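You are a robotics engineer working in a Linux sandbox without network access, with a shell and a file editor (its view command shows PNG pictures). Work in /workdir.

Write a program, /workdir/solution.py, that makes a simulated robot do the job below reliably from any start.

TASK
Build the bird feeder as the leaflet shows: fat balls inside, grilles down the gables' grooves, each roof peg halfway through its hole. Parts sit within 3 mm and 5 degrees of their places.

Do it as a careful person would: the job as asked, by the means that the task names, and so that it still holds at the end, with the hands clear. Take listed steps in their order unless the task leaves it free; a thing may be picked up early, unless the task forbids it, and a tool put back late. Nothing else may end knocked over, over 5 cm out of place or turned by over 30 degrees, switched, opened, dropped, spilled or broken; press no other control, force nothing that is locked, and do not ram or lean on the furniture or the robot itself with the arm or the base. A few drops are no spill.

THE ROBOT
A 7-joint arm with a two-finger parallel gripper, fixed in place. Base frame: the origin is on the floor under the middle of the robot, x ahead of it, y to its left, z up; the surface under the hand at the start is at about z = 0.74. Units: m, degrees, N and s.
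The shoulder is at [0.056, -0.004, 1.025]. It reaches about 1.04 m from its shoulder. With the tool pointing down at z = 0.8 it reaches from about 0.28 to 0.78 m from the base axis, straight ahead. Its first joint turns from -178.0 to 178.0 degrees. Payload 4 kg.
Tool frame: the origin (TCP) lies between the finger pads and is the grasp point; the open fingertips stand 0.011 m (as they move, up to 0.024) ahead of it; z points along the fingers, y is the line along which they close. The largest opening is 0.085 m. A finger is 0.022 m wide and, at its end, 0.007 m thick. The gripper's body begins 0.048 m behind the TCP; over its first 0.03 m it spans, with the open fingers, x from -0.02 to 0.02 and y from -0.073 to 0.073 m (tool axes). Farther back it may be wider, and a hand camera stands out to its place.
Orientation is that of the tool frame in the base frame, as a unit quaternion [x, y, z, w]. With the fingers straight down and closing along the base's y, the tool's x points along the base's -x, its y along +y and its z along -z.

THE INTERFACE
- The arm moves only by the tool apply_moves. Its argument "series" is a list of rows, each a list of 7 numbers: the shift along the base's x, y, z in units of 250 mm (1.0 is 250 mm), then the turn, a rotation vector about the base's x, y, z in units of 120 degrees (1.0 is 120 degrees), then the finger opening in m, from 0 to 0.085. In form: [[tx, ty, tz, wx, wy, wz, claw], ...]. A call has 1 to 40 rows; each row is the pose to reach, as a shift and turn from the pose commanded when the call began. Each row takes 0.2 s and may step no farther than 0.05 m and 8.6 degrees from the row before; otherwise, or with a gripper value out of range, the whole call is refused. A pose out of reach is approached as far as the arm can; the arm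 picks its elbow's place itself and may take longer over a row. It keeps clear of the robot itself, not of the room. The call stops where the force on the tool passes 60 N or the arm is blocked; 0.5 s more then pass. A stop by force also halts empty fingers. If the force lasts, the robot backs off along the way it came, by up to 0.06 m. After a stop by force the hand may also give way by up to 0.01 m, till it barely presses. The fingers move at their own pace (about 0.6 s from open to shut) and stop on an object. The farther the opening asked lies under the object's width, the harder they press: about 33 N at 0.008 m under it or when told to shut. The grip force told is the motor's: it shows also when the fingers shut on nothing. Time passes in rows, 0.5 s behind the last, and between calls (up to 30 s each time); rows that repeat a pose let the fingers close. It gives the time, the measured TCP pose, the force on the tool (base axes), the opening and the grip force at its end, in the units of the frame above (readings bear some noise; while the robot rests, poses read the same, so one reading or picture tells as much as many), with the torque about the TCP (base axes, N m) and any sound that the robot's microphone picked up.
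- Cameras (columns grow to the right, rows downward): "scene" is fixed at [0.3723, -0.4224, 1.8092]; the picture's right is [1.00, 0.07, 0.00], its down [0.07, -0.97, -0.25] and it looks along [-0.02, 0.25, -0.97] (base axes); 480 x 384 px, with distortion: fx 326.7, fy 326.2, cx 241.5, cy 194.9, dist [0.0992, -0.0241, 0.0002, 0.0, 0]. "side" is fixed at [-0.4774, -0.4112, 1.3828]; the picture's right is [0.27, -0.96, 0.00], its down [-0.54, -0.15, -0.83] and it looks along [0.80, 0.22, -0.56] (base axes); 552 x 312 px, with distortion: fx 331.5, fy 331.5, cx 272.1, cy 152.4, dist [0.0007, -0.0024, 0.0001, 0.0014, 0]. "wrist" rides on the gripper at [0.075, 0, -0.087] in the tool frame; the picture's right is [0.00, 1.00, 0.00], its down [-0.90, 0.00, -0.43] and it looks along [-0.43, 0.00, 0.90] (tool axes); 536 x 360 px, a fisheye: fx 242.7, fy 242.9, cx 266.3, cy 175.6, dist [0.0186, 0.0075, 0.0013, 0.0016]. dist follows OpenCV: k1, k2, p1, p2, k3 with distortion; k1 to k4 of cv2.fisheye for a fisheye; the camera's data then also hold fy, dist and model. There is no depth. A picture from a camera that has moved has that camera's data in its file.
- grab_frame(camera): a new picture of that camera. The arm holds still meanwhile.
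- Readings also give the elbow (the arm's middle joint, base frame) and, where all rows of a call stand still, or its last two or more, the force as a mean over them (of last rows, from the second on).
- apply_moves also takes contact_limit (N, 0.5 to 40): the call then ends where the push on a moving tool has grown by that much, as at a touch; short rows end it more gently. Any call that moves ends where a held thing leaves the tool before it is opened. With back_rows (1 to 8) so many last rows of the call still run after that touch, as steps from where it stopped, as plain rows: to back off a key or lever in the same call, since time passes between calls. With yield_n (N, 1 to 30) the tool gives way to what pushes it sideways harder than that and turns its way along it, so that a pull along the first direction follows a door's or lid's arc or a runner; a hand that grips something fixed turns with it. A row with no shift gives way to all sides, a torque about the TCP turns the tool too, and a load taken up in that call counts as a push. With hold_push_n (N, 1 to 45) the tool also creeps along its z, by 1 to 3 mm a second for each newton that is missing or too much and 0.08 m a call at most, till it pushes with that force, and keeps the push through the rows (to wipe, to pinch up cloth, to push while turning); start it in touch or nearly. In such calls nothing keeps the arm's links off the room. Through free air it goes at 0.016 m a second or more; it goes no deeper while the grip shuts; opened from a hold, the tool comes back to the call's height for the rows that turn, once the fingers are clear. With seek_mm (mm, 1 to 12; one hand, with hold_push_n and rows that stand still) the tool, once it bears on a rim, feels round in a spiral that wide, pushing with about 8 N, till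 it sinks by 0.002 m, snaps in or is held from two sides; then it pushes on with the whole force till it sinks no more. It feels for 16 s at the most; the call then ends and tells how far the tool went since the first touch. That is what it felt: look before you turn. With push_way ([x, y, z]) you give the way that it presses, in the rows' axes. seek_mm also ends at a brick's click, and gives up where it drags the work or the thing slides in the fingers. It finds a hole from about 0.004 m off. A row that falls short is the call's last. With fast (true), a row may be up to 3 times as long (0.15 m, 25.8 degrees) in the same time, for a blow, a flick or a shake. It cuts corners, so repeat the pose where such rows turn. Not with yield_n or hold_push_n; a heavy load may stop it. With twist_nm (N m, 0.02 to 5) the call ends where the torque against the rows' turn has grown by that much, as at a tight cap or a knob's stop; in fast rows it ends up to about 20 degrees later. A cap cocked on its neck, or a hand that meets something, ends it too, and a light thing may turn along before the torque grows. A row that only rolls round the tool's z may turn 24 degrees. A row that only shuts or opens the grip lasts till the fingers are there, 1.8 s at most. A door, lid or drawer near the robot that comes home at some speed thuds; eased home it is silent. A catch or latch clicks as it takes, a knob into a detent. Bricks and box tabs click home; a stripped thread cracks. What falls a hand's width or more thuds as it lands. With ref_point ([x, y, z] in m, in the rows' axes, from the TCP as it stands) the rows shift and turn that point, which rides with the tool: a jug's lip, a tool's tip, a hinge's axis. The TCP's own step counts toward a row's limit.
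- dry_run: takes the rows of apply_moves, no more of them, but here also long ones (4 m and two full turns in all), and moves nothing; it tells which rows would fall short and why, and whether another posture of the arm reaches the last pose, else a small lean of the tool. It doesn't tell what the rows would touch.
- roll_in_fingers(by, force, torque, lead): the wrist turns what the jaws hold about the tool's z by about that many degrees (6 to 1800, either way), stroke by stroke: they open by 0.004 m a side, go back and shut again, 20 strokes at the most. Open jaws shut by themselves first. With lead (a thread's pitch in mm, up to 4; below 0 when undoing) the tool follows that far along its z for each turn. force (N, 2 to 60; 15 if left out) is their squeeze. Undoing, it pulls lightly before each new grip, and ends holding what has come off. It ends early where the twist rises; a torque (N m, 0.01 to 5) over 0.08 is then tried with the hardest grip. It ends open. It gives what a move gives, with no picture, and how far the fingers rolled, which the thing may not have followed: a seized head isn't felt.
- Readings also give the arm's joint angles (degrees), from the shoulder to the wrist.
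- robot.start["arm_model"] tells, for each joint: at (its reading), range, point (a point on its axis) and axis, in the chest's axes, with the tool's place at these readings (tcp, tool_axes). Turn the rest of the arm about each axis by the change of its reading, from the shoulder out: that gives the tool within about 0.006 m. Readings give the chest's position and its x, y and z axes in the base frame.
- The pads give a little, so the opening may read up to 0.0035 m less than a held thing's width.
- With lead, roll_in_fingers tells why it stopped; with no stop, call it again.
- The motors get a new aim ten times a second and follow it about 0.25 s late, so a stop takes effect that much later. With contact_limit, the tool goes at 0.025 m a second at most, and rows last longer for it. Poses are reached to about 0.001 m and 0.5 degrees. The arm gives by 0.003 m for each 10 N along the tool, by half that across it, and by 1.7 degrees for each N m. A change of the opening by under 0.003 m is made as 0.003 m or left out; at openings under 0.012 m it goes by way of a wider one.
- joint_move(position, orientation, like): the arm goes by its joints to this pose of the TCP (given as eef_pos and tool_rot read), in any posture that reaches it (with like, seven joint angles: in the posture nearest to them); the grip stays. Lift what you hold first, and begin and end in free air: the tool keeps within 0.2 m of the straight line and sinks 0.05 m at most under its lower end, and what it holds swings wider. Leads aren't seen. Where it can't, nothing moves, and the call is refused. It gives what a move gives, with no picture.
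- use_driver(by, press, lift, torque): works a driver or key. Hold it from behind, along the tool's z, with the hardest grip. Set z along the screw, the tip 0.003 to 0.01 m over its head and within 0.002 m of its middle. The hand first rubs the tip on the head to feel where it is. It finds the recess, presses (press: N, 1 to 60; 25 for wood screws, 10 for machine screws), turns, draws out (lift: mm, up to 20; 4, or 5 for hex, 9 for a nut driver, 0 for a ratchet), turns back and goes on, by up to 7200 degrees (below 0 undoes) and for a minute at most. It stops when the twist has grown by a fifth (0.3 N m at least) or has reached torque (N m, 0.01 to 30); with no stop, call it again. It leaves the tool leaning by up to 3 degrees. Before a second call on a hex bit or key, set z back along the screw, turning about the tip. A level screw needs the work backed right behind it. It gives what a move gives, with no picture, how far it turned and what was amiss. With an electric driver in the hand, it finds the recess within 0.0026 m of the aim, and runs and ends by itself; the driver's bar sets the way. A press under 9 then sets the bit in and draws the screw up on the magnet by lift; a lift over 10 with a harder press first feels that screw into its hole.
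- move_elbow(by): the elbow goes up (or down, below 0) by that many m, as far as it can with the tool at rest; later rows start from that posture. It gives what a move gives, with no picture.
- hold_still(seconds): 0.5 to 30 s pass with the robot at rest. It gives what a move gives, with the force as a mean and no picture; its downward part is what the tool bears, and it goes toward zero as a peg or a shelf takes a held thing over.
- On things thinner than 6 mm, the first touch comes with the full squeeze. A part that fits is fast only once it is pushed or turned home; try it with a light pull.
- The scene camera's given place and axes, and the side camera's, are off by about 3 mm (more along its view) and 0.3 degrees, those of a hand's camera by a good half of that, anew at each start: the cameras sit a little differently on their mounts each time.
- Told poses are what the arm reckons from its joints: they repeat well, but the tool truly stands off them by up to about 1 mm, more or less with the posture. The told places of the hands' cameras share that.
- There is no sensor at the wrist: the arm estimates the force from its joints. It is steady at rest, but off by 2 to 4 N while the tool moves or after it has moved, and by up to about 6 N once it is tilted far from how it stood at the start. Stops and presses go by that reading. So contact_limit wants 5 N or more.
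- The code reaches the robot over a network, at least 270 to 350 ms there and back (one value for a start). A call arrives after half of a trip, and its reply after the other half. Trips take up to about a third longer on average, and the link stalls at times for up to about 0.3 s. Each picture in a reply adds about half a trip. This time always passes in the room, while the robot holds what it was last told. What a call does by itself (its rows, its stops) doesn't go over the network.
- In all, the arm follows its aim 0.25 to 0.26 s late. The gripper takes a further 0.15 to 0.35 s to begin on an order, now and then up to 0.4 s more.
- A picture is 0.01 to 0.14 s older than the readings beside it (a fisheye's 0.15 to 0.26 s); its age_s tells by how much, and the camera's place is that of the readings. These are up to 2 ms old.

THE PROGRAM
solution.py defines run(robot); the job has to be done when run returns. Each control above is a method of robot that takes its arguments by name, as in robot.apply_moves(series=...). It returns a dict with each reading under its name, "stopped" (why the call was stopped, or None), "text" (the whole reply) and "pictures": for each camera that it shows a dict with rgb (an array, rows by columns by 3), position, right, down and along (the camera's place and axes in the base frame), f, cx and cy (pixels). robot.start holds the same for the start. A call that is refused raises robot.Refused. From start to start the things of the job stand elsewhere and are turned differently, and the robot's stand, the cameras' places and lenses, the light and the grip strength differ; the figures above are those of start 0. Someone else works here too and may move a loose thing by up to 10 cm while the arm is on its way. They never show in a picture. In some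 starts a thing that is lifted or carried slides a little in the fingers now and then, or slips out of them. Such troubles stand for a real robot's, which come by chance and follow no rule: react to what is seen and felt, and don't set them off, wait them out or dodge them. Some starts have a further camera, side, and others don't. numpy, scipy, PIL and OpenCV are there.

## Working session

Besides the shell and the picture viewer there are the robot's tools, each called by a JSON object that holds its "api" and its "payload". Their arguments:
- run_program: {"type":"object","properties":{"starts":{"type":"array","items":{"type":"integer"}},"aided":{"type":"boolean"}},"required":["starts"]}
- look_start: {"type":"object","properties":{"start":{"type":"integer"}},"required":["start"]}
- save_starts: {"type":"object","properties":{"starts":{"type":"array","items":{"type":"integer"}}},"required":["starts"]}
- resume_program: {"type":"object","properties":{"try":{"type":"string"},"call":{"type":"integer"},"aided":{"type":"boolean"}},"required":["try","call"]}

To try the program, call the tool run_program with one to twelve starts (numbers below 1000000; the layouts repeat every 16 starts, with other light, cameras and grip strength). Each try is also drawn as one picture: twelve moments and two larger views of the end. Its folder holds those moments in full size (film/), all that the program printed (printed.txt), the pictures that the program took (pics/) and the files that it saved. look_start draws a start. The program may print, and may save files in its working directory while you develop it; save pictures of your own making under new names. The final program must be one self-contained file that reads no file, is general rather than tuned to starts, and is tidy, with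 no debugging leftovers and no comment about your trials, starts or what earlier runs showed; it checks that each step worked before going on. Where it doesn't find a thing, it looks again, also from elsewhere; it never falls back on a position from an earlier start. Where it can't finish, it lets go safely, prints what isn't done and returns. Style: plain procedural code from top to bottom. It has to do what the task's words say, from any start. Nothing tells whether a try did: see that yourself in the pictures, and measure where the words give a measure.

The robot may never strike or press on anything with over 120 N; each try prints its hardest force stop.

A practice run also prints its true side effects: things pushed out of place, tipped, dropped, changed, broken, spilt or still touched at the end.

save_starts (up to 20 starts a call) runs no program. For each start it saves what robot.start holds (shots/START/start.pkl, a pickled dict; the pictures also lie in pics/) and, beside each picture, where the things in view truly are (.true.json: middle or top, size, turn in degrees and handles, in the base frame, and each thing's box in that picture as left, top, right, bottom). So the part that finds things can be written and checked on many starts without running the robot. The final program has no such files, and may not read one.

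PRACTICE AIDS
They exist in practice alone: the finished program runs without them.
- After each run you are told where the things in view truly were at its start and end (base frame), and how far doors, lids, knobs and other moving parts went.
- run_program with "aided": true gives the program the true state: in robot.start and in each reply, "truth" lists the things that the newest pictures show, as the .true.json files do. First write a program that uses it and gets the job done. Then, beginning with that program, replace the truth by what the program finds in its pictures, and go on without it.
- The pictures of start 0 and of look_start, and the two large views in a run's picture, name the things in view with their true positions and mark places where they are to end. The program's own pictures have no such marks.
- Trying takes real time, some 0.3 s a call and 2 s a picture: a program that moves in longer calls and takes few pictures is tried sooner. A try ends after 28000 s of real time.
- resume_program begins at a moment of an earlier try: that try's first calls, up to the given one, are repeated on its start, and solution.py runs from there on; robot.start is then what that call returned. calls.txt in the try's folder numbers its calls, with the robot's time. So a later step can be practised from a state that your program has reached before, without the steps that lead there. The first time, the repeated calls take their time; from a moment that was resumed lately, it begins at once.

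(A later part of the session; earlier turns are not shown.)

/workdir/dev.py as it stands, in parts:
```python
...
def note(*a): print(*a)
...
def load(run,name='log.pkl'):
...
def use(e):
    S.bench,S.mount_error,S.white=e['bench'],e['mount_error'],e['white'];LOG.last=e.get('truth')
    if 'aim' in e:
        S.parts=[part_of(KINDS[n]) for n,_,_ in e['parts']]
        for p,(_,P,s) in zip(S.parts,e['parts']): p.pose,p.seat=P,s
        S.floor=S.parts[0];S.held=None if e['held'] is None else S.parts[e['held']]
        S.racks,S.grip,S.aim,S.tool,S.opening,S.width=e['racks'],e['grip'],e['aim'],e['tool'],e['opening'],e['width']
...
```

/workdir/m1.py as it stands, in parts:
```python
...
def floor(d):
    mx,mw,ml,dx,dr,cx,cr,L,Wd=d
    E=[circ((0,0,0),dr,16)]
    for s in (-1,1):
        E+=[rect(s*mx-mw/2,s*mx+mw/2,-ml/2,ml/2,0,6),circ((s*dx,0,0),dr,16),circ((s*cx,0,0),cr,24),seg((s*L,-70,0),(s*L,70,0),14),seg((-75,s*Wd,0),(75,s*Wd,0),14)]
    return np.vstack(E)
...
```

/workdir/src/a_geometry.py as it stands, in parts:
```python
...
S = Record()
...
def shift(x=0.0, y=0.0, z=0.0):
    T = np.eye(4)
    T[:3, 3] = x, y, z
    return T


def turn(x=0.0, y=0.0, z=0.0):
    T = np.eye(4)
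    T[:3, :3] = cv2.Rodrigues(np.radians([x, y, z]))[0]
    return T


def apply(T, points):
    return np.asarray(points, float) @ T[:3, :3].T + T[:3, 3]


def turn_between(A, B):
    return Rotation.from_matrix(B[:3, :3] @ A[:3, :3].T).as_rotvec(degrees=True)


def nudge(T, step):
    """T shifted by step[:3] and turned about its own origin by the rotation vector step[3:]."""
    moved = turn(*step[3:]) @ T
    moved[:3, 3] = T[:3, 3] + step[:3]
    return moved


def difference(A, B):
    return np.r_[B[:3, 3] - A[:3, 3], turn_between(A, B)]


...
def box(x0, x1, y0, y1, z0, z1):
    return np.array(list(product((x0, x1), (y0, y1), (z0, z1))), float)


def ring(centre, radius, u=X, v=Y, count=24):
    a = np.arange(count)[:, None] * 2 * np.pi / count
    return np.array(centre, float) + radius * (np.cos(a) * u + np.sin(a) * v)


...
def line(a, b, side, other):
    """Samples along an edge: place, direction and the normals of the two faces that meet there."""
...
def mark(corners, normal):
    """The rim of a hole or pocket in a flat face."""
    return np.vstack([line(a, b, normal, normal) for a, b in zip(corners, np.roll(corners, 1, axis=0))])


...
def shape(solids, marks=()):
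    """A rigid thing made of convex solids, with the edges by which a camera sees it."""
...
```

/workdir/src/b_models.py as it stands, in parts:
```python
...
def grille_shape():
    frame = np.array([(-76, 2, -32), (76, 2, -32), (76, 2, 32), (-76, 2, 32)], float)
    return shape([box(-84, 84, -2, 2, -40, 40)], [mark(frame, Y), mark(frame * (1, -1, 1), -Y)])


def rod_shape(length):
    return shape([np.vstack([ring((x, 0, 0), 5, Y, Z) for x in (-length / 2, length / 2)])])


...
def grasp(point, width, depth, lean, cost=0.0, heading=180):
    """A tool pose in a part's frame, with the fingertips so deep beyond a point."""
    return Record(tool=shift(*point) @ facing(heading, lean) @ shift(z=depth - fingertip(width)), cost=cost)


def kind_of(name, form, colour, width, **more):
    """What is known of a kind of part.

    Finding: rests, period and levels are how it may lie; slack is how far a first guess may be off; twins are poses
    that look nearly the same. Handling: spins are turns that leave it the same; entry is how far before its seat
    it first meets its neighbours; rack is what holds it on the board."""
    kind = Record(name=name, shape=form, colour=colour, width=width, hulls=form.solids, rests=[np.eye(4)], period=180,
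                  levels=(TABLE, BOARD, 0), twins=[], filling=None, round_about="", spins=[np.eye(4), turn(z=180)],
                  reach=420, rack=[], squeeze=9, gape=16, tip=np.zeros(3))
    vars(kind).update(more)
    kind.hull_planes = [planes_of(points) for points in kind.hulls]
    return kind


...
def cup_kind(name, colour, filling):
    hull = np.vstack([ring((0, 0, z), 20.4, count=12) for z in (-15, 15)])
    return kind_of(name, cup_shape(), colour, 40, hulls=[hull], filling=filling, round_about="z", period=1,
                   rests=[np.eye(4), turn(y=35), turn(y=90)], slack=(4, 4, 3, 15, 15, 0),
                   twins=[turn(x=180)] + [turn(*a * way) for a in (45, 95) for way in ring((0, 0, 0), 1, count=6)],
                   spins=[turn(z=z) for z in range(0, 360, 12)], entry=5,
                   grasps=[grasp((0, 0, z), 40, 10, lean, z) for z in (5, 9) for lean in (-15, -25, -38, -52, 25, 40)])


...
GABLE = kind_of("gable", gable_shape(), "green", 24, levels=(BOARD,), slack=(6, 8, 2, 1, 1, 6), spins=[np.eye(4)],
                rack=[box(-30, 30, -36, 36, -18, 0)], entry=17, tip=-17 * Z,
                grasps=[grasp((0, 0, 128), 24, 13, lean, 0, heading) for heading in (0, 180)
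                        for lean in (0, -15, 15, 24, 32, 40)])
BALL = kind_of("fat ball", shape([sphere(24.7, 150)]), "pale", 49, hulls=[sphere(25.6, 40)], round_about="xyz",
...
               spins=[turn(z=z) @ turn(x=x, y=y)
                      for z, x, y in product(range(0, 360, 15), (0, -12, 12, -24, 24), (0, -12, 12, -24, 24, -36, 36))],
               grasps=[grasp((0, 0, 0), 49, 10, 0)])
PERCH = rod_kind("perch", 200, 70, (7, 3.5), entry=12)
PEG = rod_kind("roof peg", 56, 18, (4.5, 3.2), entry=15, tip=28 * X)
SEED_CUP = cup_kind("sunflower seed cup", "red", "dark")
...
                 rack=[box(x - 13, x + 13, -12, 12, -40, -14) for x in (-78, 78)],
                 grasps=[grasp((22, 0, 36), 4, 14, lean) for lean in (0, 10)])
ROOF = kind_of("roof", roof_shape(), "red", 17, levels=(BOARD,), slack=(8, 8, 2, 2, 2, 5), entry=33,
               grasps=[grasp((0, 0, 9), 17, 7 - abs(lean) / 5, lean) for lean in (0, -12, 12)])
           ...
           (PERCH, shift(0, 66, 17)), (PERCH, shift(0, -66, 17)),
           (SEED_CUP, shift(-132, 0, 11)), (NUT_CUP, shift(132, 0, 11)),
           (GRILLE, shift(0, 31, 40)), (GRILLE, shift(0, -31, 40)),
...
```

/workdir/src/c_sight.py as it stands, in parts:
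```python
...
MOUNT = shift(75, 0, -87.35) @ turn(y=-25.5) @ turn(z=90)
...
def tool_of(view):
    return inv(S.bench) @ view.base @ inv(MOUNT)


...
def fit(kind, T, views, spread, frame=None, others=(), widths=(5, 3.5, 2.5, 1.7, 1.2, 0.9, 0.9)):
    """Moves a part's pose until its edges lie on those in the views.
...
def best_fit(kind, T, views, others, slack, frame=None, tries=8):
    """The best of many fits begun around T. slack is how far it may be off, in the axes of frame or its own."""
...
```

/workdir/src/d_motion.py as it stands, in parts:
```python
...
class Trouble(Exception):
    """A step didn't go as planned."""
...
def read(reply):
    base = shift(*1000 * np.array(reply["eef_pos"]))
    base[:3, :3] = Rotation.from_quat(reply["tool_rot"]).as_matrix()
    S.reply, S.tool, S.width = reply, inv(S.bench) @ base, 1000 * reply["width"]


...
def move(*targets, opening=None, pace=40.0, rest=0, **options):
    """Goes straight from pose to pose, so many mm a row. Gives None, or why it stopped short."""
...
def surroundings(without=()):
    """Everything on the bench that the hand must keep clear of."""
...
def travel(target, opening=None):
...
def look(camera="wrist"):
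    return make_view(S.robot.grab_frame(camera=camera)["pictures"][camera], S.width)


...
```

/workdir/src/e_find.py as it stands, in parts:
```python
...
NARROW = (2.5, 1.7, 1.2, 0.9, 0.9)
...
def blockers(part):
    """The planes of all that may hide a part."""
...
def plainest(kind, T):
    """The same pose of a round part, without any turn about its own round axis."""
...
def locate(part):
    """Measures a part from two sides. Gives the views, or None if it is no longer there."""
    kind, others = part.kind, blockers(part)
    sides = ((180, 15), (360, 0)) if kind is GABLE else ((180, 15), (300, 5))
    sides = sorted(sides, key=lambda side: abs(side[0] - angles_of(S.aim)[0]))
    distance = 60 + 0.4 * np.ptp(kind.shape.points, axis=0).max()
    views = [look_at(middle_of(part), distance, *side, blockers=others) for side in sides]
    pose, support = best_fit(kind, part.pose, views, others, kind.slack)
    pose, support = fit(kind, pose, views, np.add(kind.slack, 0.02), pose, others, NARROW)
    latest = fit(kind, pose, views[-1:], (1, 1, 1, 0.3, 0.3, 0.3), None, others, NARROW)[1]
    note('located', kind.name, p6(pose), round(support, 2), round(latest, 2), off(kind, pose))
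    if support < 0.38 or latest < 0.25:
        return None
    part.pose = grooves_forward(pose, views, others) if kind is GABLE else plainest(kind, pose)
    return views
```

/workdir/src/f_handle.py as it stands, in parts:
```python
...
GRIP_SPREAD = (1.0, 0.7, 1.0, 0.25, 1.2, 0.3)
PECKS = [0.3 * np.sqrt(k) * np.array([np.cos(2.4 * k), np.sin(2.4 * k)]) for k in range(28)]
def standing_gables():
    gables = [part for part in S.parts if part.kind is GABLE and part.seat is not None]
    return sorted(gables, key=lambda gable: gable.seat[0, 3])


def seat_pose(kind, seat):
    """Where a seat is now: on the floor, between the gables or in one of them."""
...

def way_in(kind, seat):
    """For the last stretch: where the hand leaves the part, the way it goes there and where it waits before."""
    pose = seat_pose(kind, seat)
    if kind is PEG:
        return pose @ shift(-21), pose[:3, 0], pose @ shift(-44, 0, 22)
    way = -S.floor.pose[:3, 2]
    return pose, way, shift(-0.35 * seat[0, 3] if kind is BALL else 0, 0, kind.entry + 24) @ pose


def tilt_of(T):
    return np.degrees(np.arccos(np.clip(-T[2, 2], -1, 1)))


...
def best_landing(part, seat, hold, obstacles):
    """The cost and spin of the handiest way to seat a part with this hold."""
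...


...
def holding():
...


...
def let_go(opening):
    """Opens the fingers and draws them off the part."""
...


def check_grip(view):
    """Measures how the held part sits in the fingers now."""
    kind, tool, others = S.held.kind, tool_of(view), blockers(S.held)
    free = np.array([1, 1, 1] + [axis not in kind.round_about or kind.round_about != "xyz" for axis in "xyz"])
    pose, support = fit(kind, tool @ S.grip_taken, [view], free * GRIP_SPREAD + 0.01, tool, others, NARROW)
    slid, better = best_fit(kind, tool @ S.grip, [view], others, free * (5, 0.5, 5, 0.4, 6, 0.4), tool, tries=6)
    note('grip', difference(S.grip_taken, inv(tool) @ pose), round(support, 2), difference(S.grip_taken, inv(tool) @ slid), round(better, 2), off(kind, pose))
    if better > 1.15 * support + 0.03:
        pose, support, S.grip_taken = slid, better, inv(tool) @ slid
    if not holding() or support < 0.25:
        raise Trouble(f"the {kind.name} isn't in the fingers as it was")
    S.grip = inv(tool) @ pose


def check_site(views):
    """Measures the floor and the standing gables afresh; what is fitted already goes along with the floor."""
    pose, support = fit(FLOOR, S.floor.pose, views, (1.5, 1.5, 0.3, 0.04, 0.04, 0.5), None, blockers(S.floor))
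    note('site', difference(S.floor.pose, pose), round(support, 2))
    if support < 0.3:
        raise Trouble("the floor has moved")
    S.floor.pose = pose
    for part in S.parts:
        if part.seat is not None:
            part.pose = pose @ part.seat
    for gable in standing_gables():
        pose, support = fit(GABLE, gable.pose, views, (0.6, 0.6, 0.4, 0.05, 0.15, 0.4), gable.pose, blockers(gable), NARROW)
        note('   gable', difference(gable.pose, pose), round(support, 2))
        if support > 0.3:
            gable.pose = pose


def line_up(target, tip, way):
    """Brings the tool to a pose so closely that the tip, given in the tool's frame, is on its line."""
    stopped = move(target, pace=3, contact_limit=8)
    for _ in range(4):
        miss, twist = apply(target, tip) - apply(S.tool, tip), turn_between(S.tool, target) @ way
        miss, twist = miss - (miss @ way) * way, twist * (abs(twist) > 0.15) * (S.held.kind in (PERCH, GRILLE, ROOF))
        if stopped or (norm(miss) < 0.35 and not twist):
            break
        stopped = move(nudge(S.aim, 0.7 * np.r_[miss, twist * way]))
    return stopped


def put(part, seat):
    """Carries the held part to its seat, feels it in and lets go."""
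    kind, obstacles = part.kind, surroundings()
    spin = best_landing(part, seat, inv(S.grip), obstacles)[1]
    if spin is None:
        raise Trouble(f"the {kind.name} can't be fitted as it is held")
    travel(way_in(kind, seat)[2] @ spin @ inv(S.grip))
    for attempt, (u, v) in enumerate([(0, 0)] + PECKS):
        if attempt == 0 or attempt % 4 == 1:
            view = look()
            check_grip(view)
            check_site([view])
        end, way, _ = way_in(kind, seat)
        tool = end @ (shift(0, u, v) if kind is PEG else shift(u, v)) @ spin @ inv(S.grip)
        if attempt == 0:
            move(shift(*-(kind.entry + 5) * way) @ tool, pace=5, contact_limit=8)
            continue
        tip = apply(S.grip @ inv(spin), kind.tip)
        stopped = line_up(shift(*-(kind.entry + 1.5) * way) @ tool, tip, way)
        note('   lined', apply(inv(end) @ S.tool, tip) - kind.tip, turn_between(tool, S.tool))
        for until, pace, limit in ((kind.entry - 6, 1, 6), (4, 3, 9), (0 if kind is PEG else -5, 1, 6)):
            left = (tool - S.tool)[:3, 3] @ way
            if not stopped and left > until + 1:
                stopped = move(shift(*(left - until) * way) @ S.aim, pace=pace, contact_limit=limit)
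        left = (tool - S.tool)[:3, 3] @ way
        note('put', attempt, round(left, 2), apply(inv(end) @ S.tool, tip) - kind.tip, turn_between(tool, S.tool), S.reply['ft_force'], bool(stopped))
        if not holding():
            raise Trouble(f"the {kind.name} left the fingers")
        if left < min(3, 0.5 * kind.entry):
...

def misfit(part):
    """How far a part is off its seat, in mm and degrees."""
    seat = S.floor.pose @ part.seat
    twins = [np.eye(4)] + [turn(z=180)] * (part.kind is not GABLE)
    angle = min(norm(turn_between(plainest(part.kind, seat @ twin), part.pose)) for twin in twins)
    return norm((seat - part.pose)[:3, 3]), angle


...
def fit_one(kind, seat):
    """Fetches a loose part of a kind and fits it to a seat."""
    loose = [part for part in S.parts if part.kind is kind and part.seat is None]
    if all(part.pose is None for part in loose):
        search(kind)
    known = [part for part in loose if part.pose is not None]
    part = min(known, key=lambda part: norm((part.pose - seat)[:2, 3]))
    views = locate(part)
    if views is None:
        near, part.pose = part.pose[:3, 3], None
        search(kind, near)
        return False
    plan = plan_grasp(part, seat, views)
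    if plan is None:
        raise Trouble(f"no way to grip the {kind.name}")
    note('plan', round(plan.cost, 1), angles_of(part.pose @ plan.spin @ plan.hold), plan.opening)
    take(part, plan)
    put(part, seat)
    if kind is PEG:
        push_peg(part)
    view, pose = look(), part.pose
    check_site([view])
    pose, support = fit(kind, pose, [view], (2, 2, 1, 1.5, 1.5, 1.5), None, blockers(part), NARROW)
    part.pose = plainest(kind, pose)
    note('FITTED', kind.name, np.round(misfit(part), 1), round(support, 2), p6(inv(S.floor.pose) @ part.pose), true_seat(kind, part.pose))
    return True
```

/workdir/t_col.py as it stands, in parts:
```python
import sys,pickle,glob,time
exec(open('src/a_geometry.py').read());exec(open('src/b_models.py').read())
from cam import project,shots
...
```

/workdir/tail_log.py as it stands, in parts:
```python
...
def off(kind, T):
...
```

View /workdir/v/o.png

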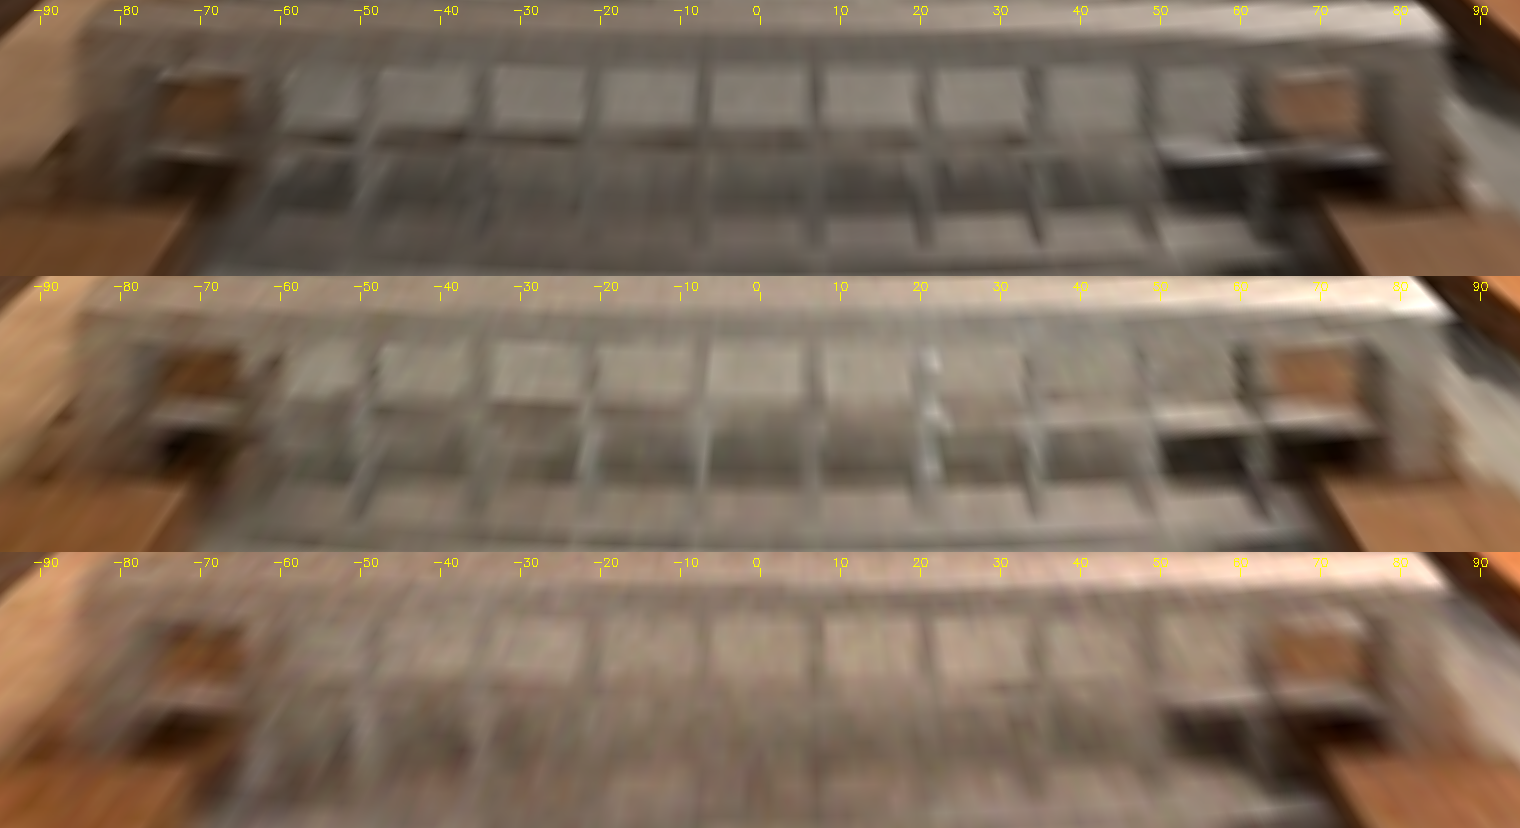

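```bash
cd /workdir; python - <<'E'
s=open('src/b_models.py').read()
s=s.replace("""    return shape([box(-84, 84, -2, 2, -40, 40)], [mark(frame, Y), mark(frame * (1, -1, 1), -Y)])
""","""    marks = [mark(frame, Y), mark(frame * (1, -1, 1), -Y)]
    for x, side, face in product(np.arange(-4.5, 5) * 13.82, (-1.2, 1.2), (-Y, Y)):
        marks.append(line((x + side, 0, -32), (x + side, 0, 32), face, face)[1::3])
    for sx, sz in product((-1, 1), (-1, 1)):
        marks += [line((84 * sx, -1, 40 * sz), (84 * sx, 1, 40 * sz), sx * X, sz * Z)] * 10
    return shape([box(-84, 84, -2, 2, -40, 40)], marks)
""")
s=s.replace("""    return shape([np.vstack([ring((x, 0, 0), 5, Y, Z) for x in (-length / 2, length / 2)])])""","""    return shape([np.vstack([ring((x, 0, 0), 5, Y, Z) for x in (-length / 2, length / 2)])])""")
s=s.replace("tip=np.zeros(3))","tip=np.zeros(3),\n                  lead_in=None, short=0, sides=((180, 15), (300, 5)))")
s=s.replace("spins=[turn(z=z) for z in range(0, 360, 12)], entry=5,","spins=[turn(z=z) for z in range(0, 360, 12)], entry=5, short=5,")
s=s.replace("shift(-132, 0, 11)","shift(-132, 0, 5)").replace("shift(132, 0, 11)","shift(132, 0, 5)")
s=s.replace("entry=17, tip=-17 * Z,","entry=17, tip=-17 * Z, sides=((180, 15), (360, 0)),")
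s=s.replace("(7, 3.5), entry=12)","(7, 3.5), entry=12,\n                 lead_in=Record(corner=(100, 0, -5), tilt=3, margin=2.0, push=0.9, depth=7))")
s=s.replace("entry=15, tip=28 * X)","entry=15, short=21, tip=28 * X)")
s=s.replace("grasps=[grasp((22, 0, 36), 4, 14, lean) for lean in (0, 10)])","twins=[shift(-13.8), shift(13.8)], sides=((180, 15), (270, 25)),\n                 lead_in=Record(corner=(84, 0, -40), tilt=6, margin=1.6, push=1.2, depth=12),\n                 grasps=[grasp((28, 0, 36), 4, 14, lean) for lean in (0, 10)])")
open('src/b_models.py','w').write(s)
s=open('src/e_find.py').read()
s=s.replace("""    sides = ((180, 15), (360, 0)) if kind is GABLE else ((180, 15), (300, 5))
    sides = sorted(sides,""","    sides = sorted(kind.sides,")
open('src/e_find.py','w').write(s)
s=open('src/f_handle.py').read()
a=s.index('def way_in');b=s.index('def tilt_of')
s=s[:a]+'''def way_in(kind, seat):
    """For the last stretch: where the hand leaves the part, the way it goes there and where it waits before."""
    pose = seat_pose(kind, seat)
    way = pose[:3, 0] if kind is PEG else -S.floor.pose[:3, 2]
    end = shift(*-kind.short * way) @ pose
    wait = -23 * way + 22 * Z if kind is PEG else (-0.35 * seat[0, 3] * (kind is BALL), 0, kind.entry + 24)
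    return end, way, shift(*wait) @ end


'''+s[b:]
a=s.index('def check_grip');b=s.index('def check_site')
s=s[:a]+'''def check_grip(view):
    """Measures how the held part sits in the fingers now. Gives whether it has slid or turned since the last look."""
    kind, tool, others = S.held.kind, tool_of(view), blockers(S.held)
    free = np.repeat([1, kind is not BALL], 3)
    pose, support = fit(kind, tool @ S.grip_taken, [view], free * GRIP_SPREAD + 0.01, tool, others, NARROW)
    slid, better = best_fit(kind, tool @ S.grip, [view], others, free * (4, 0.5, 4, 0.4, 6, 0.4), tool, tries=14)
    note('grip', difference(S.grip_taken, inv(tool) @ pose), round(support, 2), difference(S.grip_taken, inv(tool) @ slid), round(better, 2), off(kind, pose))
    if better > 1.15 * support + 0.03:
        pose, support, S.grip_taken = slid, better, inv(tool) @ slid
    if not holding() or support < 0.25:
        raise Trouble(f"the {kind.name} isn't in the fingers as it was")
    before, S.grip = S.grip, inv(tool) @ pose
    change = difference(before, S.grip)
    return norm(change[:3]) > 3 or norm(change[3:]) > 2.5


'''+s[b:]
a=s.index('def line_up');b=s.index('def misfit')
s=s[:a]+'''def line_up(target, tip, way):
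    """Brings the tool to a pose so closely that the tip, given in the tool's frame, is on its line."""
    stopped = move(target, pace=4, contact_limit=8)
    for _ in range(4):
        miss, twist = apply(target, tip) - apply(S.tool, tip), turn_between(S.tool, target) @ way
        miss, twist = miss - (miss @ way) * way, twist * (abs(twist) > 0.2) * (S.held.kind in (PERCH, GRILLE, ROOF))
        if stopped or (norm(miss) < 0.35 and not twist):
            break
        stopped = move(nudge(S.aim, 0.7 * np.r_[miss, twist * way]))
    return stopped


def first_steps(kind, end, way, camera):
    """The poses by which a part gets its first hold. A long part dips its corner near the camera in first,
    presses it outward and is then levelled."""
    lead = kind.lead_in
    if lead is None:
        return [shift(*-(kind.entry - depth) * way) @ end for depth in (-1.5, min(6, kind.entry - 1))]
    side = np.sign(apply(inv(end), camera)[0])
    pivot = shift(*np.multiply(lead.corner, (side, 1, 1)))
    return [end @ shift(side * out, 0, kind.entry - depth) @ pivot @ turn(y=side * tilt) @ inv(pivot)
            for out, depth, tilt in ((-lead.margin, -2, lead.tilt), (-lead.margin, lead.depth, lead.tilt),
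                                     (lead.push, lead.depth, lead.tilt), (lead.push, lead.depth, 0), (0, lead.depth, 0))]


def gable_gives_way(view, seat):
    """Whether a peg pushes its gable over instead of going into it."""
    gable = standing_gables()[int(seat[0, 3] > 0)]
    pose = best_fit(GABLE, gable.pose, [view], blockers(gable), (0.4, 0.4, 0.3, 0.1, 2, 0.3))[0]
    note('   gives', apply(inv(gable.pose) @ pose, 125 * Z) - 125 * Z, off(GABLE, pose))
    return apply(inv(gable.pose) @ pose, 125 * Z)[0] > 2.5


def put(part, seat):
    """Carries the held part to its seat, feels it in and lets go."""
    kind = part.kind
    spin = best_landing(part, seat, inv(S.grip), surroundings())[1]
    if spin is None:
        raise Trouble(f"the {kind.name} can't be fitted as it is held")
    travel(way_in(kind, seat)[2] @ spin @ inv(S.grip))
    check_grip(look())
    shifted = True
    for attempt, (u, v) in enumerate(PECKS):
        end, way, _ = way_in(kind, seat)
        if shifted or attempt % 5 == 0:
            move(shift(*-(kind.entry + 5) * way) @ end @ spin @ inv(S.grip), pace=5, contact_limit=8)
            view = look()
            check_grip(view)
            check_site([view])
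            end, way, _ = way_in(kind, seat)
        end, hold = end @ (shift(0, u, v) if kind is PEG else shift(u, v)), spin @ inv(S.grip)
        steps = [pose @ hold for pose in first_steps(kind, end, way, (end @ hold @ MOUNT)[:3, 3])]
        tip = apply(inv(hold), kind.tip)
        stopped = line_up(steps[0], tip, way)
        note('   lined', apply(inv(end) @ S.tool, tip) - kind.tip, turn_between(steps[0], S.tool))
        lag = shift(*(S.aim - steps[0])[:3, 3])
        stopped = stopped or move(*[lag @ step for step in steps[1:]], pace=1.5, contact_limit=6)
        shifted = False
        if not stopped:
            view = look()
            shifted = check_grip(view) or (kind is PEG and gable_gives_way(view, seat))
        for until, pace, limit in ((4, 3, 9), (0 if kind is PEG else -4, 1, 6)):
            left = (end @ hold - S.tool)[:3, 3] @ way
            if not (stopped or shifted) and left > until + 1:
                stopped = move(shift(*(left - until) * way) @ S.aim, pace=pace, contact_limit=limit)
        left = (end @ hold - S.tool)[:3, 3] @ way
        note('put', attempt, round(left, 2), apply(inv(end) @ S.tool, tip) - kind.tip, turn_between(end @ hold, S.tool), S.reply['ft_force'], bool(stopped), shifted)
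        if not holding():
            raise Trouble(f"the {kind.name} left the fingers")
        if left < min(3, 0.6 * kind.entry) and not shifted:
            part.pose, part.seat = plainest(kind, S.tool @ S.grip), seat
            let_go(kind.width + 7)
            return
        move(shift(*-(kind.entry + 4 - left) * way) @ S.aim, pace=4)
    raise Trouble(f"the {kind.name} doesn't go in")


'''+s[b:]
s=s.replace("""    view, pose = look(), part.pose
""","""    view, pose = look(), part.pose if kind is PEG else seat_pose(kind, seat)
""")
open('src/f_handle.py','w').write(s)
E
cat > t6.py <<'E'
exec(open('dev.py').read())
L=load('012_start0')
for i in (44,45,50,51,52,53,54,55):
    use(L[i]);S.reply={'finger_force':20};S.grip_taken=S.grip
    try: check_grip(L[i]['view'])
    except Trouble as t: print(t)
    P=S.tool@S.grip;print('   ->',off(GRILLE,P),'pitch',np.degrees(np.arccos(P[2,2])).round(1))
E
python t6.py
```

```text
grip [ 0.6  -0.69  0.49  0.04  0.43  0.42] 0.46 [ 1.52 -0.71  5.72 -0.07 -1.62  0.71] 0.68 vs truth [ 0.1 -1.5 -0.8] yaw -180 tilt 0
   -> vs truth [-0.7 -1.2 -5.9] yaw -180 tilt 0 pitch 1.7
grip [ 0.59 -0.27  0.48 -0.01  0.64  0.18] 0.59 [ 1.22 -0.41 -0.17  0.21 -4.08  0.28] 0.74 vs truth [-0.5 -1.2 -1.7] yaw 180 tilt 0
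   -> vs truth [-1.  -1.2 -1. ] yaw 180 tilt 0 pitch 3.8
grip [-0.34 -0.8  -0.05  0.02 -0.48  0.45] 0.46 [ 6.87 -1.4   4.64  0.89 -1.6   0.55] 0.63 vs truth [ 7.8 -1.9 -1.5] yaw -179 tilt 1
   -> vs truth [ 0.8 -2.1 -5.9] yaw -180 tilt 1 pitch 1.8
grip [ 0.51 -0.11  0.42 -0.02  0.95  0.1 ] 0.49 [ 2.14  0.    2.14 -0.05 -3.89  0.15] 0.7 vs truth [ 5.6 -2.  -2.3] yaw 180 tilt 1
   -> vs truth [ 4.  -1.4 -3.7] yaw 179 tilt 1 pitch 3.9
grip [ 0.85 -1.25  0.24  0.14  0.68 -0.06] 0.11 [ 27.97   0.76 -21.89  -0.13  21.86  -0.32] 0.31 vs truth [30.7 -3.1 -8.5] yaw 180 tilt 49
   -> vs truth [ 3.2 -1.4 13.9] yaw -180 tilt 49 pitch 21.7
grip [ 1.84  0.18 -2.   -0.31  0.72  0.28] 0.36 [-5.11 -0.13 -3.14 -0.11  9.48  0.31] 0.49 vs truth [1.5 0.1 5.6] yaw -179 tilt 29
   -> vs truth [ 6.4 -0.2 11.1] yaw -179 tilt 29 pitch 9.6
grip [-0.04 -0.08  0.2   0.11 -0.24 -0.19] 0.45 [-4.09 -0.55 -2.57  0.14  7.2   0.1 ] 0.72 vs truth [-2.2  0.2  2.9] yaw -180 tilt 11
   -> vs truth [-2.1 -0.2  8.2] yaw 180 tilt 11 pitch 7.3
grip [-0.07 -0.15  0.14  0.06  0.36 -0.15] 0.46 [-6.03 -0.48 -3.38  0.2   4.22 -0.08] 0.74 vs truth [-2.4 -0.1  3. ] yaw 180 tilt 11
   -> vs truth [-1.9 -0.1 10.2] yaw 179 tilt 11 pitch 4.1
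```

```bash
cd /workdir; ls; wc -l src/*; cat src/a_geometry.py src/b_models.py
```

```text
build.py
cam.py
dev.py
fitdev.py
lg.sh
m1.py
m2.py
m3.py
m4.py
m5.py
mkresume.py
pics
runs
shots
solution.py
src
start0
t1.py
t2.py
t3.py
t4.py
t5.py
t6.py
t_bench.py
t_col.py
t_cups.py
t_fit.py
t_fit2.py
t_search.py
t_survey.py
t_zoom.py
tail_data.py
tail_exp1.py
tail_log.py
tail_resume.py
tr.py
v
vs.py
x1.py
x2.py
x3.py
x4.py
xlib.py
  144 src/a_geometry.py
  147 src/b_models.py
  332 src/c_sight.py
  144 src/d_motion.py
  142 src/e_find.py
  274 src/f_handle.py
   16 src/g_run.py
 1199 total
"""Builds the bird feeder in the leaflet's order, guided by the wrist camera.

Lengths are in mm, angles in degrees, poses are 4 x 4 matrices. Work is done in the bench frame:
its origin is the middle of the feeder floor's top, x runs along the floor and y toward the leaflet.
"""
from itertools import islice, product
from types import SimpleNamespace as Record

import cv2
import numpy as np
from numpy.linalg import inv, norm
from scipy.spatial import ConvexHull
from scipy.spatial.transform import Rotation

X, Y, Z = np.eye(3)
TABLE, BOARD = -36.0, -24.0
S = Record()


# ---------------------------------------------------------------- poses and solids

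def shift(x=0.0, y=0.0, z=0.0):
    T = np.eye(4)
    T[:3, 3] = x, y, z
    return T


def turn(x=0.0, y=0.0, z=0.0):
    T = np.eye(4)
    T[:3, :3] = cv2.Rodrigues(np.radians([x, y, z]))[0]
    return T


def apply(T, points):
    return np.asarray(points, float) @ T[:3, :3].T + T[:3, 3]


def turn_between(A, B):
    return Rotation.from_matrix(B[:3, :3] @ A[:3, :3].T).as_rotvec(degrees=True)


def nudge(T, step):
    """T shifted by step[:3] and turned about its own origin by the rotation vector step[3:]."""
    moved = turn(*step[3:]) @ T
    moved[:3, 3] = T[:3, 3] + step[:3]
    return moved


def difference(A, B):
    return np.r_[B[:3, 3] - A[:3, 3], turn_between(A, B)]


def bearing(vector):
    return np.degrees(np.arctan2(vector[1], vector[0]))


def wrap(angle):
    return (angle + 180) % 360 - 180


def box(x0, x1, y0, y1, z0, z1):
    return np.array(list(product((x0, x1), (y0, y1), (z0, z1))), float)


def ring(centre, radius, u=X, v=Y, count=24):
    a = np.arange(count)[:, None] * 2 * np.pi / count
    return np.array(centre, float) + radius * (np.cos(a) * u + np.sin(a) * v)


def sphere(radius, count):
    k = np.arange(count) + 0.5
    z, a = 1 - 2 * k / count, 2.39996 * k
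    return radius * np.c_[np.sqrt(1 - z * z) * np.cos(a), np.sqrt(1 - z * z) * np.sin(a), z]


def planes_of(points):
    return np.unique(ConvexHull(points).equations.round(5), axis=0)


def depth_in(planes, points):
    return -(points @ planes[:, :3].T + planes[:, 3]).max(axis=1)


def line(a, b, side, other):
    """Samples along an edge: place, direction and the normals of the two faces that meet there."""
    a, b = np.array(a, float), np.array(b, float)
    length = norm(b - a)
    count = int(max(1, round(0.8 * length ** 0.7)))
    share = (np.arange(count)[:, None] + 1) / (count + 1)
    return np.c_[a + share * (b - a), np.tile(np.r_[(b - a) / length, side, other], (count, 1))]


def mark(corners, normal):
    """The rim of a hole or pocket in a flat face."""
    return np.vstack([line(a, b, normal, normal) for a, b in zip(corners, np.roll(corners, 1, axis=0))])


def rectangle(x0, x1, y0, y1, z):
    return np.array([(x0, y0, z), (x1, y0, z), (x1, y1, z), (x0, y1, z)], float)


def shape(solids, marks=()):
    """A rigid thing made of convex solids, with the edges by which a camera sees it."""
    planes = [planes_of(points) for points in solids]
    edges = list(marks)
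    for k, points in enumerate(solids):
        hull = ConvexHull(points)
        normals = hull.equations[:, :3]
        for face, corner in product(range(len(normals)), range(3)):
            other = hull.neighbors[face, corner]
            if other > face and normals[face] @ normals[other] < 0.9999:
                samples = line(*points[np.delete(hull.simplices[face], corner)], normals[face], normals[other])
                for inside in planes[:k] + planes[k + 1:]:
                    samples = samples[depth_in(inside, samples[:, :3]) < -0.2]
                edges.append(samples)
    points = np.vstack(solids)
    return Record(solids=solids, planes=planes, edges=np.vstack(edges), points=points)


def placed(T, solids):
    return [apply(T, points) for points in solids]


DIRECTIONS = np.vstack([sphere(1, 120), np.eye(3), -np.eye(3)])


def obstacle_set(solids):
    ways = np.vstack([DIRECTIONS] + [planes_of(points)[:, :3] for points in solids if len(points) < 20])
    ways = -np.unique(ways.round(3), axis=0)
    points, starts = np.vstack(solids), np.cumsum([0] + [len(points) for points in solids[:-1]])
    return Record(points=points, starts=starts, ways=ways, near=np.minimum.reduceat(points @ ways.T, starts))


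def clearance(T, solids, obstacles):
    """A lower bound of the distance between solids carried at T and a set of obstacles."""
    points, starts = apply(T, np.vstack(solids)), np.cumsum([0] + [len(points) for points in solids[:-1]])
    axes = T[:3, :3].T
    own = np.vstack([axes, np.cross(axes[:, None], np.eye(3)).reshape(9, 3)])
    own = own[norm(own, axis=1) > 0.05]
    own = np.vstack([own, -own]) / np.tile(norm(own, axis=1), 2)[:, None]
    near = np.hstack([obstacles.near, np.minimum.reduceat(obstacles.points @ own.T, obstacles.starts)])
    far = np.maximum.reduceat(points @ np.vstack([obstacles.ways, own]).T, starts)
    return (near[:, None] - far).max(axis=2).min()


# ---------------------------------------------------------------- the kit and the gripper

def floor_shape():
    solids, marks = [box(-160, 160, -80, 80, -24, 0)], []
    for sx, sy in product((-1, 1), (-1, 1)):
        solids.append(box(86 * sx, 106.6 * sx, 55 * sy, 77 * sy, 0, 24))
    for x in (-88, 88):
        marks.append(mark(rectangle(x - 8.5, x + 8.5, -20.5, 20.5, 0), Z))
    for x, radius in ((-132, 21), (-52, 13), (0, 13), (52, 13), (132, 21)):
        marks.append(mark(ring((x, 0, 0), radius, count=16), Z))
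    return shape(solids, marks)


def gable_shape():
    """Origin between the shoulders, grooves toward +x."""
    body = np.vstack([box(-7.9, 7.9, -44.7, 44.7, 0, 91.9), rectangle(-7.9, 7.9, -12, 12, 109.4)])
    crown = np.vstack([box(-7.9, 7.9, -11.7, 11.7, 109.4, 140), rectangle(-7.9, 7.9, -9.7, 9.7, 142)])
    marks = [mark(ring((8 * s, 0, 125), 5.4, Y, Z, 12), s * X) for s in (-1, 1)]
    marks += [line((8, y, 0), (8, y, 96), X, X) for y in (-34, -28, 28, 34)]
    return shape([body, crown, box(-7.9, 7.9, -19.8, 19.8, -17, 0)], marks)


def grille_shape():
    frame = np.array([(-76, 2, -32), (76, 2, -32), (76, 2, 32), (-76, 2, 32)], float)
    marks = [mark(frame, Y), mark(frame * (1, -1, 1), -Y)]
    for x, side, face in product(np.arange(-4.5, 5) * 13.82, (-1.2, 1.2), (-Y, Y)):
        marks.append(line((x + side, 0, -32), (x + side, 0, 32), face, face)[1::3])
    for sx, sz in product((-1, 1), (-1, 1)):
        marks += [line((84 * sx, -1, 40 * sz), (84 * sx, 1, 40 * sz), sx * X, sz * Z)] * 10
    return shape([box(-84, 84, -2, 2, -40, 40)], marks)


def rod_shape(length):
    return shape([np.vstack([ring((x, 0, 0), 5, Y, Z) for x in (-length / 2, length / 2)])])


def cup_shape():
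    return shape([np.vstack([ring((0, 0, z), 20) for z in (-15, 15)])], [mark(ring((0, 0, 15), 17, count=16), Z)])


def roof_shape():
    """Origin in the middle of the ridge's top."""
    shell = np.vstack([rectangle(-112, 112, -21.4, 21.4, 0), box(-112, 112, -72, 72, -38, -30.3)])
    windows = [mark(rectangle(x - 9, x + 9, -13, 13, 0), Z) for x in (-88, 88)]
    return shape([shell, box(-34.5, 34.5, -8.5, 8.5, 0, 17.7)], windows)


def fingertip(opening):
    """How far the fingertips stand ahead of the TCP."""
    return np.sqrt(57.15 ** 2 - (opening / 2 - 5.2) ** 2) - 32.7


def finger_solids(opening):
    half, tip = opening / 2, fingertip(opening)
    knuckle = 63 + 10 * opening / 85
    links = np.vstack([box(-18, 18, half + 3, half + 20, tip - 50, tip - 40),
                       box(-18, 18, 22, knuckle, -97, -55 + opening / 4)])
    finger = [box(-11, 11, half, half + 7, tip - 38, tip), box(-11, 11, half, half + 13.5, tip - 45, tip - 7), links]
    return finger + [points * (1, -1, 1) for points in finger]


PALM = [box(-19, 19, -42, 42, -107, -50), box(-52, -30, -17, 17, -126, -87),
        np.vstack([ring((0, 0, z), 39, count=12) for z in (-107, -240)]),
        np.vstack([ring((0, 0, z), 50, count=12) for z in (-240, -360)])]
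CAMERA = [np.array([(x, y, z) for x, z in ((77, -115), (99, -105), (88, -82), (64, -93)) for y in (-14, 14)], float),
          np.array([(x, y, z) for x, z in ((30, -115), (30, -131), (77, -115), (70, -100)) for y in (-14, 14)], float),
          box(35, 80, -46, 46, -174, -144)]


def hand_solids(opening):
    return finger_solids(opening) + PALM + CAMERA


def facing(heading, lean=0.0, roll=0.0):
    """Fingers down, the camera looking toward heading; lean swings the fingers that way, roll to the side."""
    return turn(z=heading) @ turn(x=roll, y=-lean) @ turn(y=180)


def grasp(point, width, depth, lean, cost=0.0, heading=180):
    """A tool pose in a part's frame, with the fingertips so deep beyond a point."""
    return Record(tool=shift(*point) @ facing(heading, lean) @ shift(z=depth - fingertip(width)), cost=cost)


def kind_of(name, form, colour, width, **more):
    """What is known of a kind of part.

    Finding: rests, period and levels are how it may lie; slack is how far a first guess may be off; twins are poses
    that look nearly the same. Handling: spins are turns that leave it the same; entry is how far before its seat
    it first meets its neighbours; rack is what holds it on the board."""
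    kind = Record(name=name, shape=form, colour=colour, width=width, hulls=form.solids, rests=[np.eye(4)], period=180,
                  levels=(TABLE, BOARD, 0), twins=[], filling=None, round_about="", spins=[np.eye(4), turn(z=180)],
                  reach=420, rack=[], squeeze=9, gape=16, tip=np.zeros(3),
                  lead_in=None, short=0, sides=((180, 15), (300, 5)))
    vars(kind).update(more)
    kind.hull_planes = [planes_of(points) for points in kind.hulls]
    return kind


def rod_kind(name, length, rail, depths, **more):
    hull = np.vstack([ring((x, 0, 0), 5.2, Y, Z, 8) for x in (-length / 2, length / 2)])
    rolls = product((0, 180), (0, -8, 8, -16, 16, -24, 24, -34, 34))
    return kind_of(name, rod_shape(length), "pale", 10, hulls=[hull], round_about="x", levels=(TABLE, BOARD, -14, 0),
                   slack=(4, 2, 2, 0, 1, 3), spins=[turn(x=x) @ turn(z=z) for z, x in rolls],
                   rack=[box(x - 3, x + 3, -15, 15, -15, -2) for x in (-rail, rail)],
                   grasps=[grasp((0, 0, 0), 10, depth, lean, 8 * k) for k, depth in enumerate(depths)
                           for lean in (0, -12, 12)], **more)


def cup_kind(name, colour, filling):
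    hull = np.vstack([ring((0, 0, z), 20.4, count=12) for z in (-15, 15)])
    return kind_of(name, cup_shape(), colour, 40, hulls=[hull], filling=filling, round_about="z", period=1,
                   rests=[np.eye(4), turn(y=35), turn(y=90)], slack=(4, 4, 3, 15, 15, 0),
                   twins=[turn(x=180)] + [turn(*a * way) for a in (45, 95) for way in ring((0, 0, 0), 1, count=6)],
                   spins=[turn(z=z) for z in range(0, 360, 12)], entry=5, short=5,
                   grasps=[grasp((0, 0, z), 40, 10, lean, z) for z in (5, 9) for lean in (-15, -25, -38, -52, 25, 40)])


FLOOR = kind_of("floor", floor_shape(), "orange", 0, levels=(BOARD,), slack=(6, 6, 1, 0.1, 0.1, 2))
GABLE = kind_of("gable", gable_shape(), "green", 24, levels=(BOARD,), slack=(6, 8, 2, 1, 1, 6), spins=[np.eye(4)],
                rack=[box(-30, 30, -36, 36, -18, 0)], entry=17, tip=-17 * Z, sides=((180, 15), (360, 0)),
                grasps=[grasp((0, 0, 128), 24, 13, lean, 0, heading) for heading in (0, 180)
                        for lean in (0, -15, 15, 24, 32, 40)])
BALL = kind_of("fat ball", shape([sphere(24.7, 150)]), "pale", 49, hulls=[sphere(25.6, 40)], round_about="xyz",
               period=1, levels=(TABLE, BOARD, -19, 0), slack=(3, 3, 3, 0, 0, 0), reach=560, squeeze=5, entry=38,
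               spins=[turn(z=z) @ turn(x=x, y=y)
                      for z, x, y in product(range(0, 360, 15), (0, -12, 12, -24, 24), (0, -12, 12, -24, 24, -36, 36))],
               grasps=[grasp((0, 0, 0), 49, 10, 0)])
PERCH = rod_kind("perch", 200, 70, (7, 3.5), entry=12,
                 lead_in=Record(corner=(100, 0, -5), tilt=3, margin=2.0, push=0.9, depth=7))
PEG = rod_kind("roof peg", 56, 18, (4.5, 3.2), entry=15, short=21, tip=28 * X)
SEED_CUP = cup_kind("sunflower seed cup", "red", "dark")
NUT_CUP = cup_kind("peanut cup", "yellow", "nutty")
GRILLE = kind_of("grille", grille_shape(), "grey", 4, levels=(BOARD,), slack=(14, 4, 1, 1, 1, 2), entry=101, tip=-40 * Z,
                 rack=[box(x - 13, x + 13, -12, 12, -40, -14) for x in (-78, 78)],
                 twins=[shift(-13.8), shift(13.8)], sides=((180, 15), (270, 25)),
                 lead_in=Record(corner=(84, 0, -40), tilt=6, margin=1.6, push=1.2, depth=12),
                 grasps=[grasp((28, 0, 36), 4, 14, lean) for lean in (0, 10)])
ROOF = kind_of("roof", roof_shape(), "red", 17, levels=(BOARD,), slack=(8, 8, 2, 2, 2, 5), entry=33,
               grasps=[grasp((0, 0, 9), 17, 7 - abs(lean) / 5, lean) for lean in (0, -12, 12)])

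LEAFLET = [(GABLE, shift(-88)), (GABLE, shift(88) @ turn(z=180)),
           (BALL, shift(0, 0, 21)), (BALL, shift(-52, 0, 21)), (BALL, shift(52, 0, 21)),
           (PERCH, shift(0, 66, 17)), (PERCH, shift(0, -66, 17)),
           (SEED_CUP, shift(-132, 0, 5)), (NUT_CUP, shift(132, 0, 5)),
           (GRILLE, shift(0, 31, 40)), (GRILLE, shift(0, -31, 40)),
           (ROOF, shift(0, 0, 118)), (PEG, shift(-88, 0, 125)), (PEG, shift(88, 0, 125) @ turn(z=180))]
```

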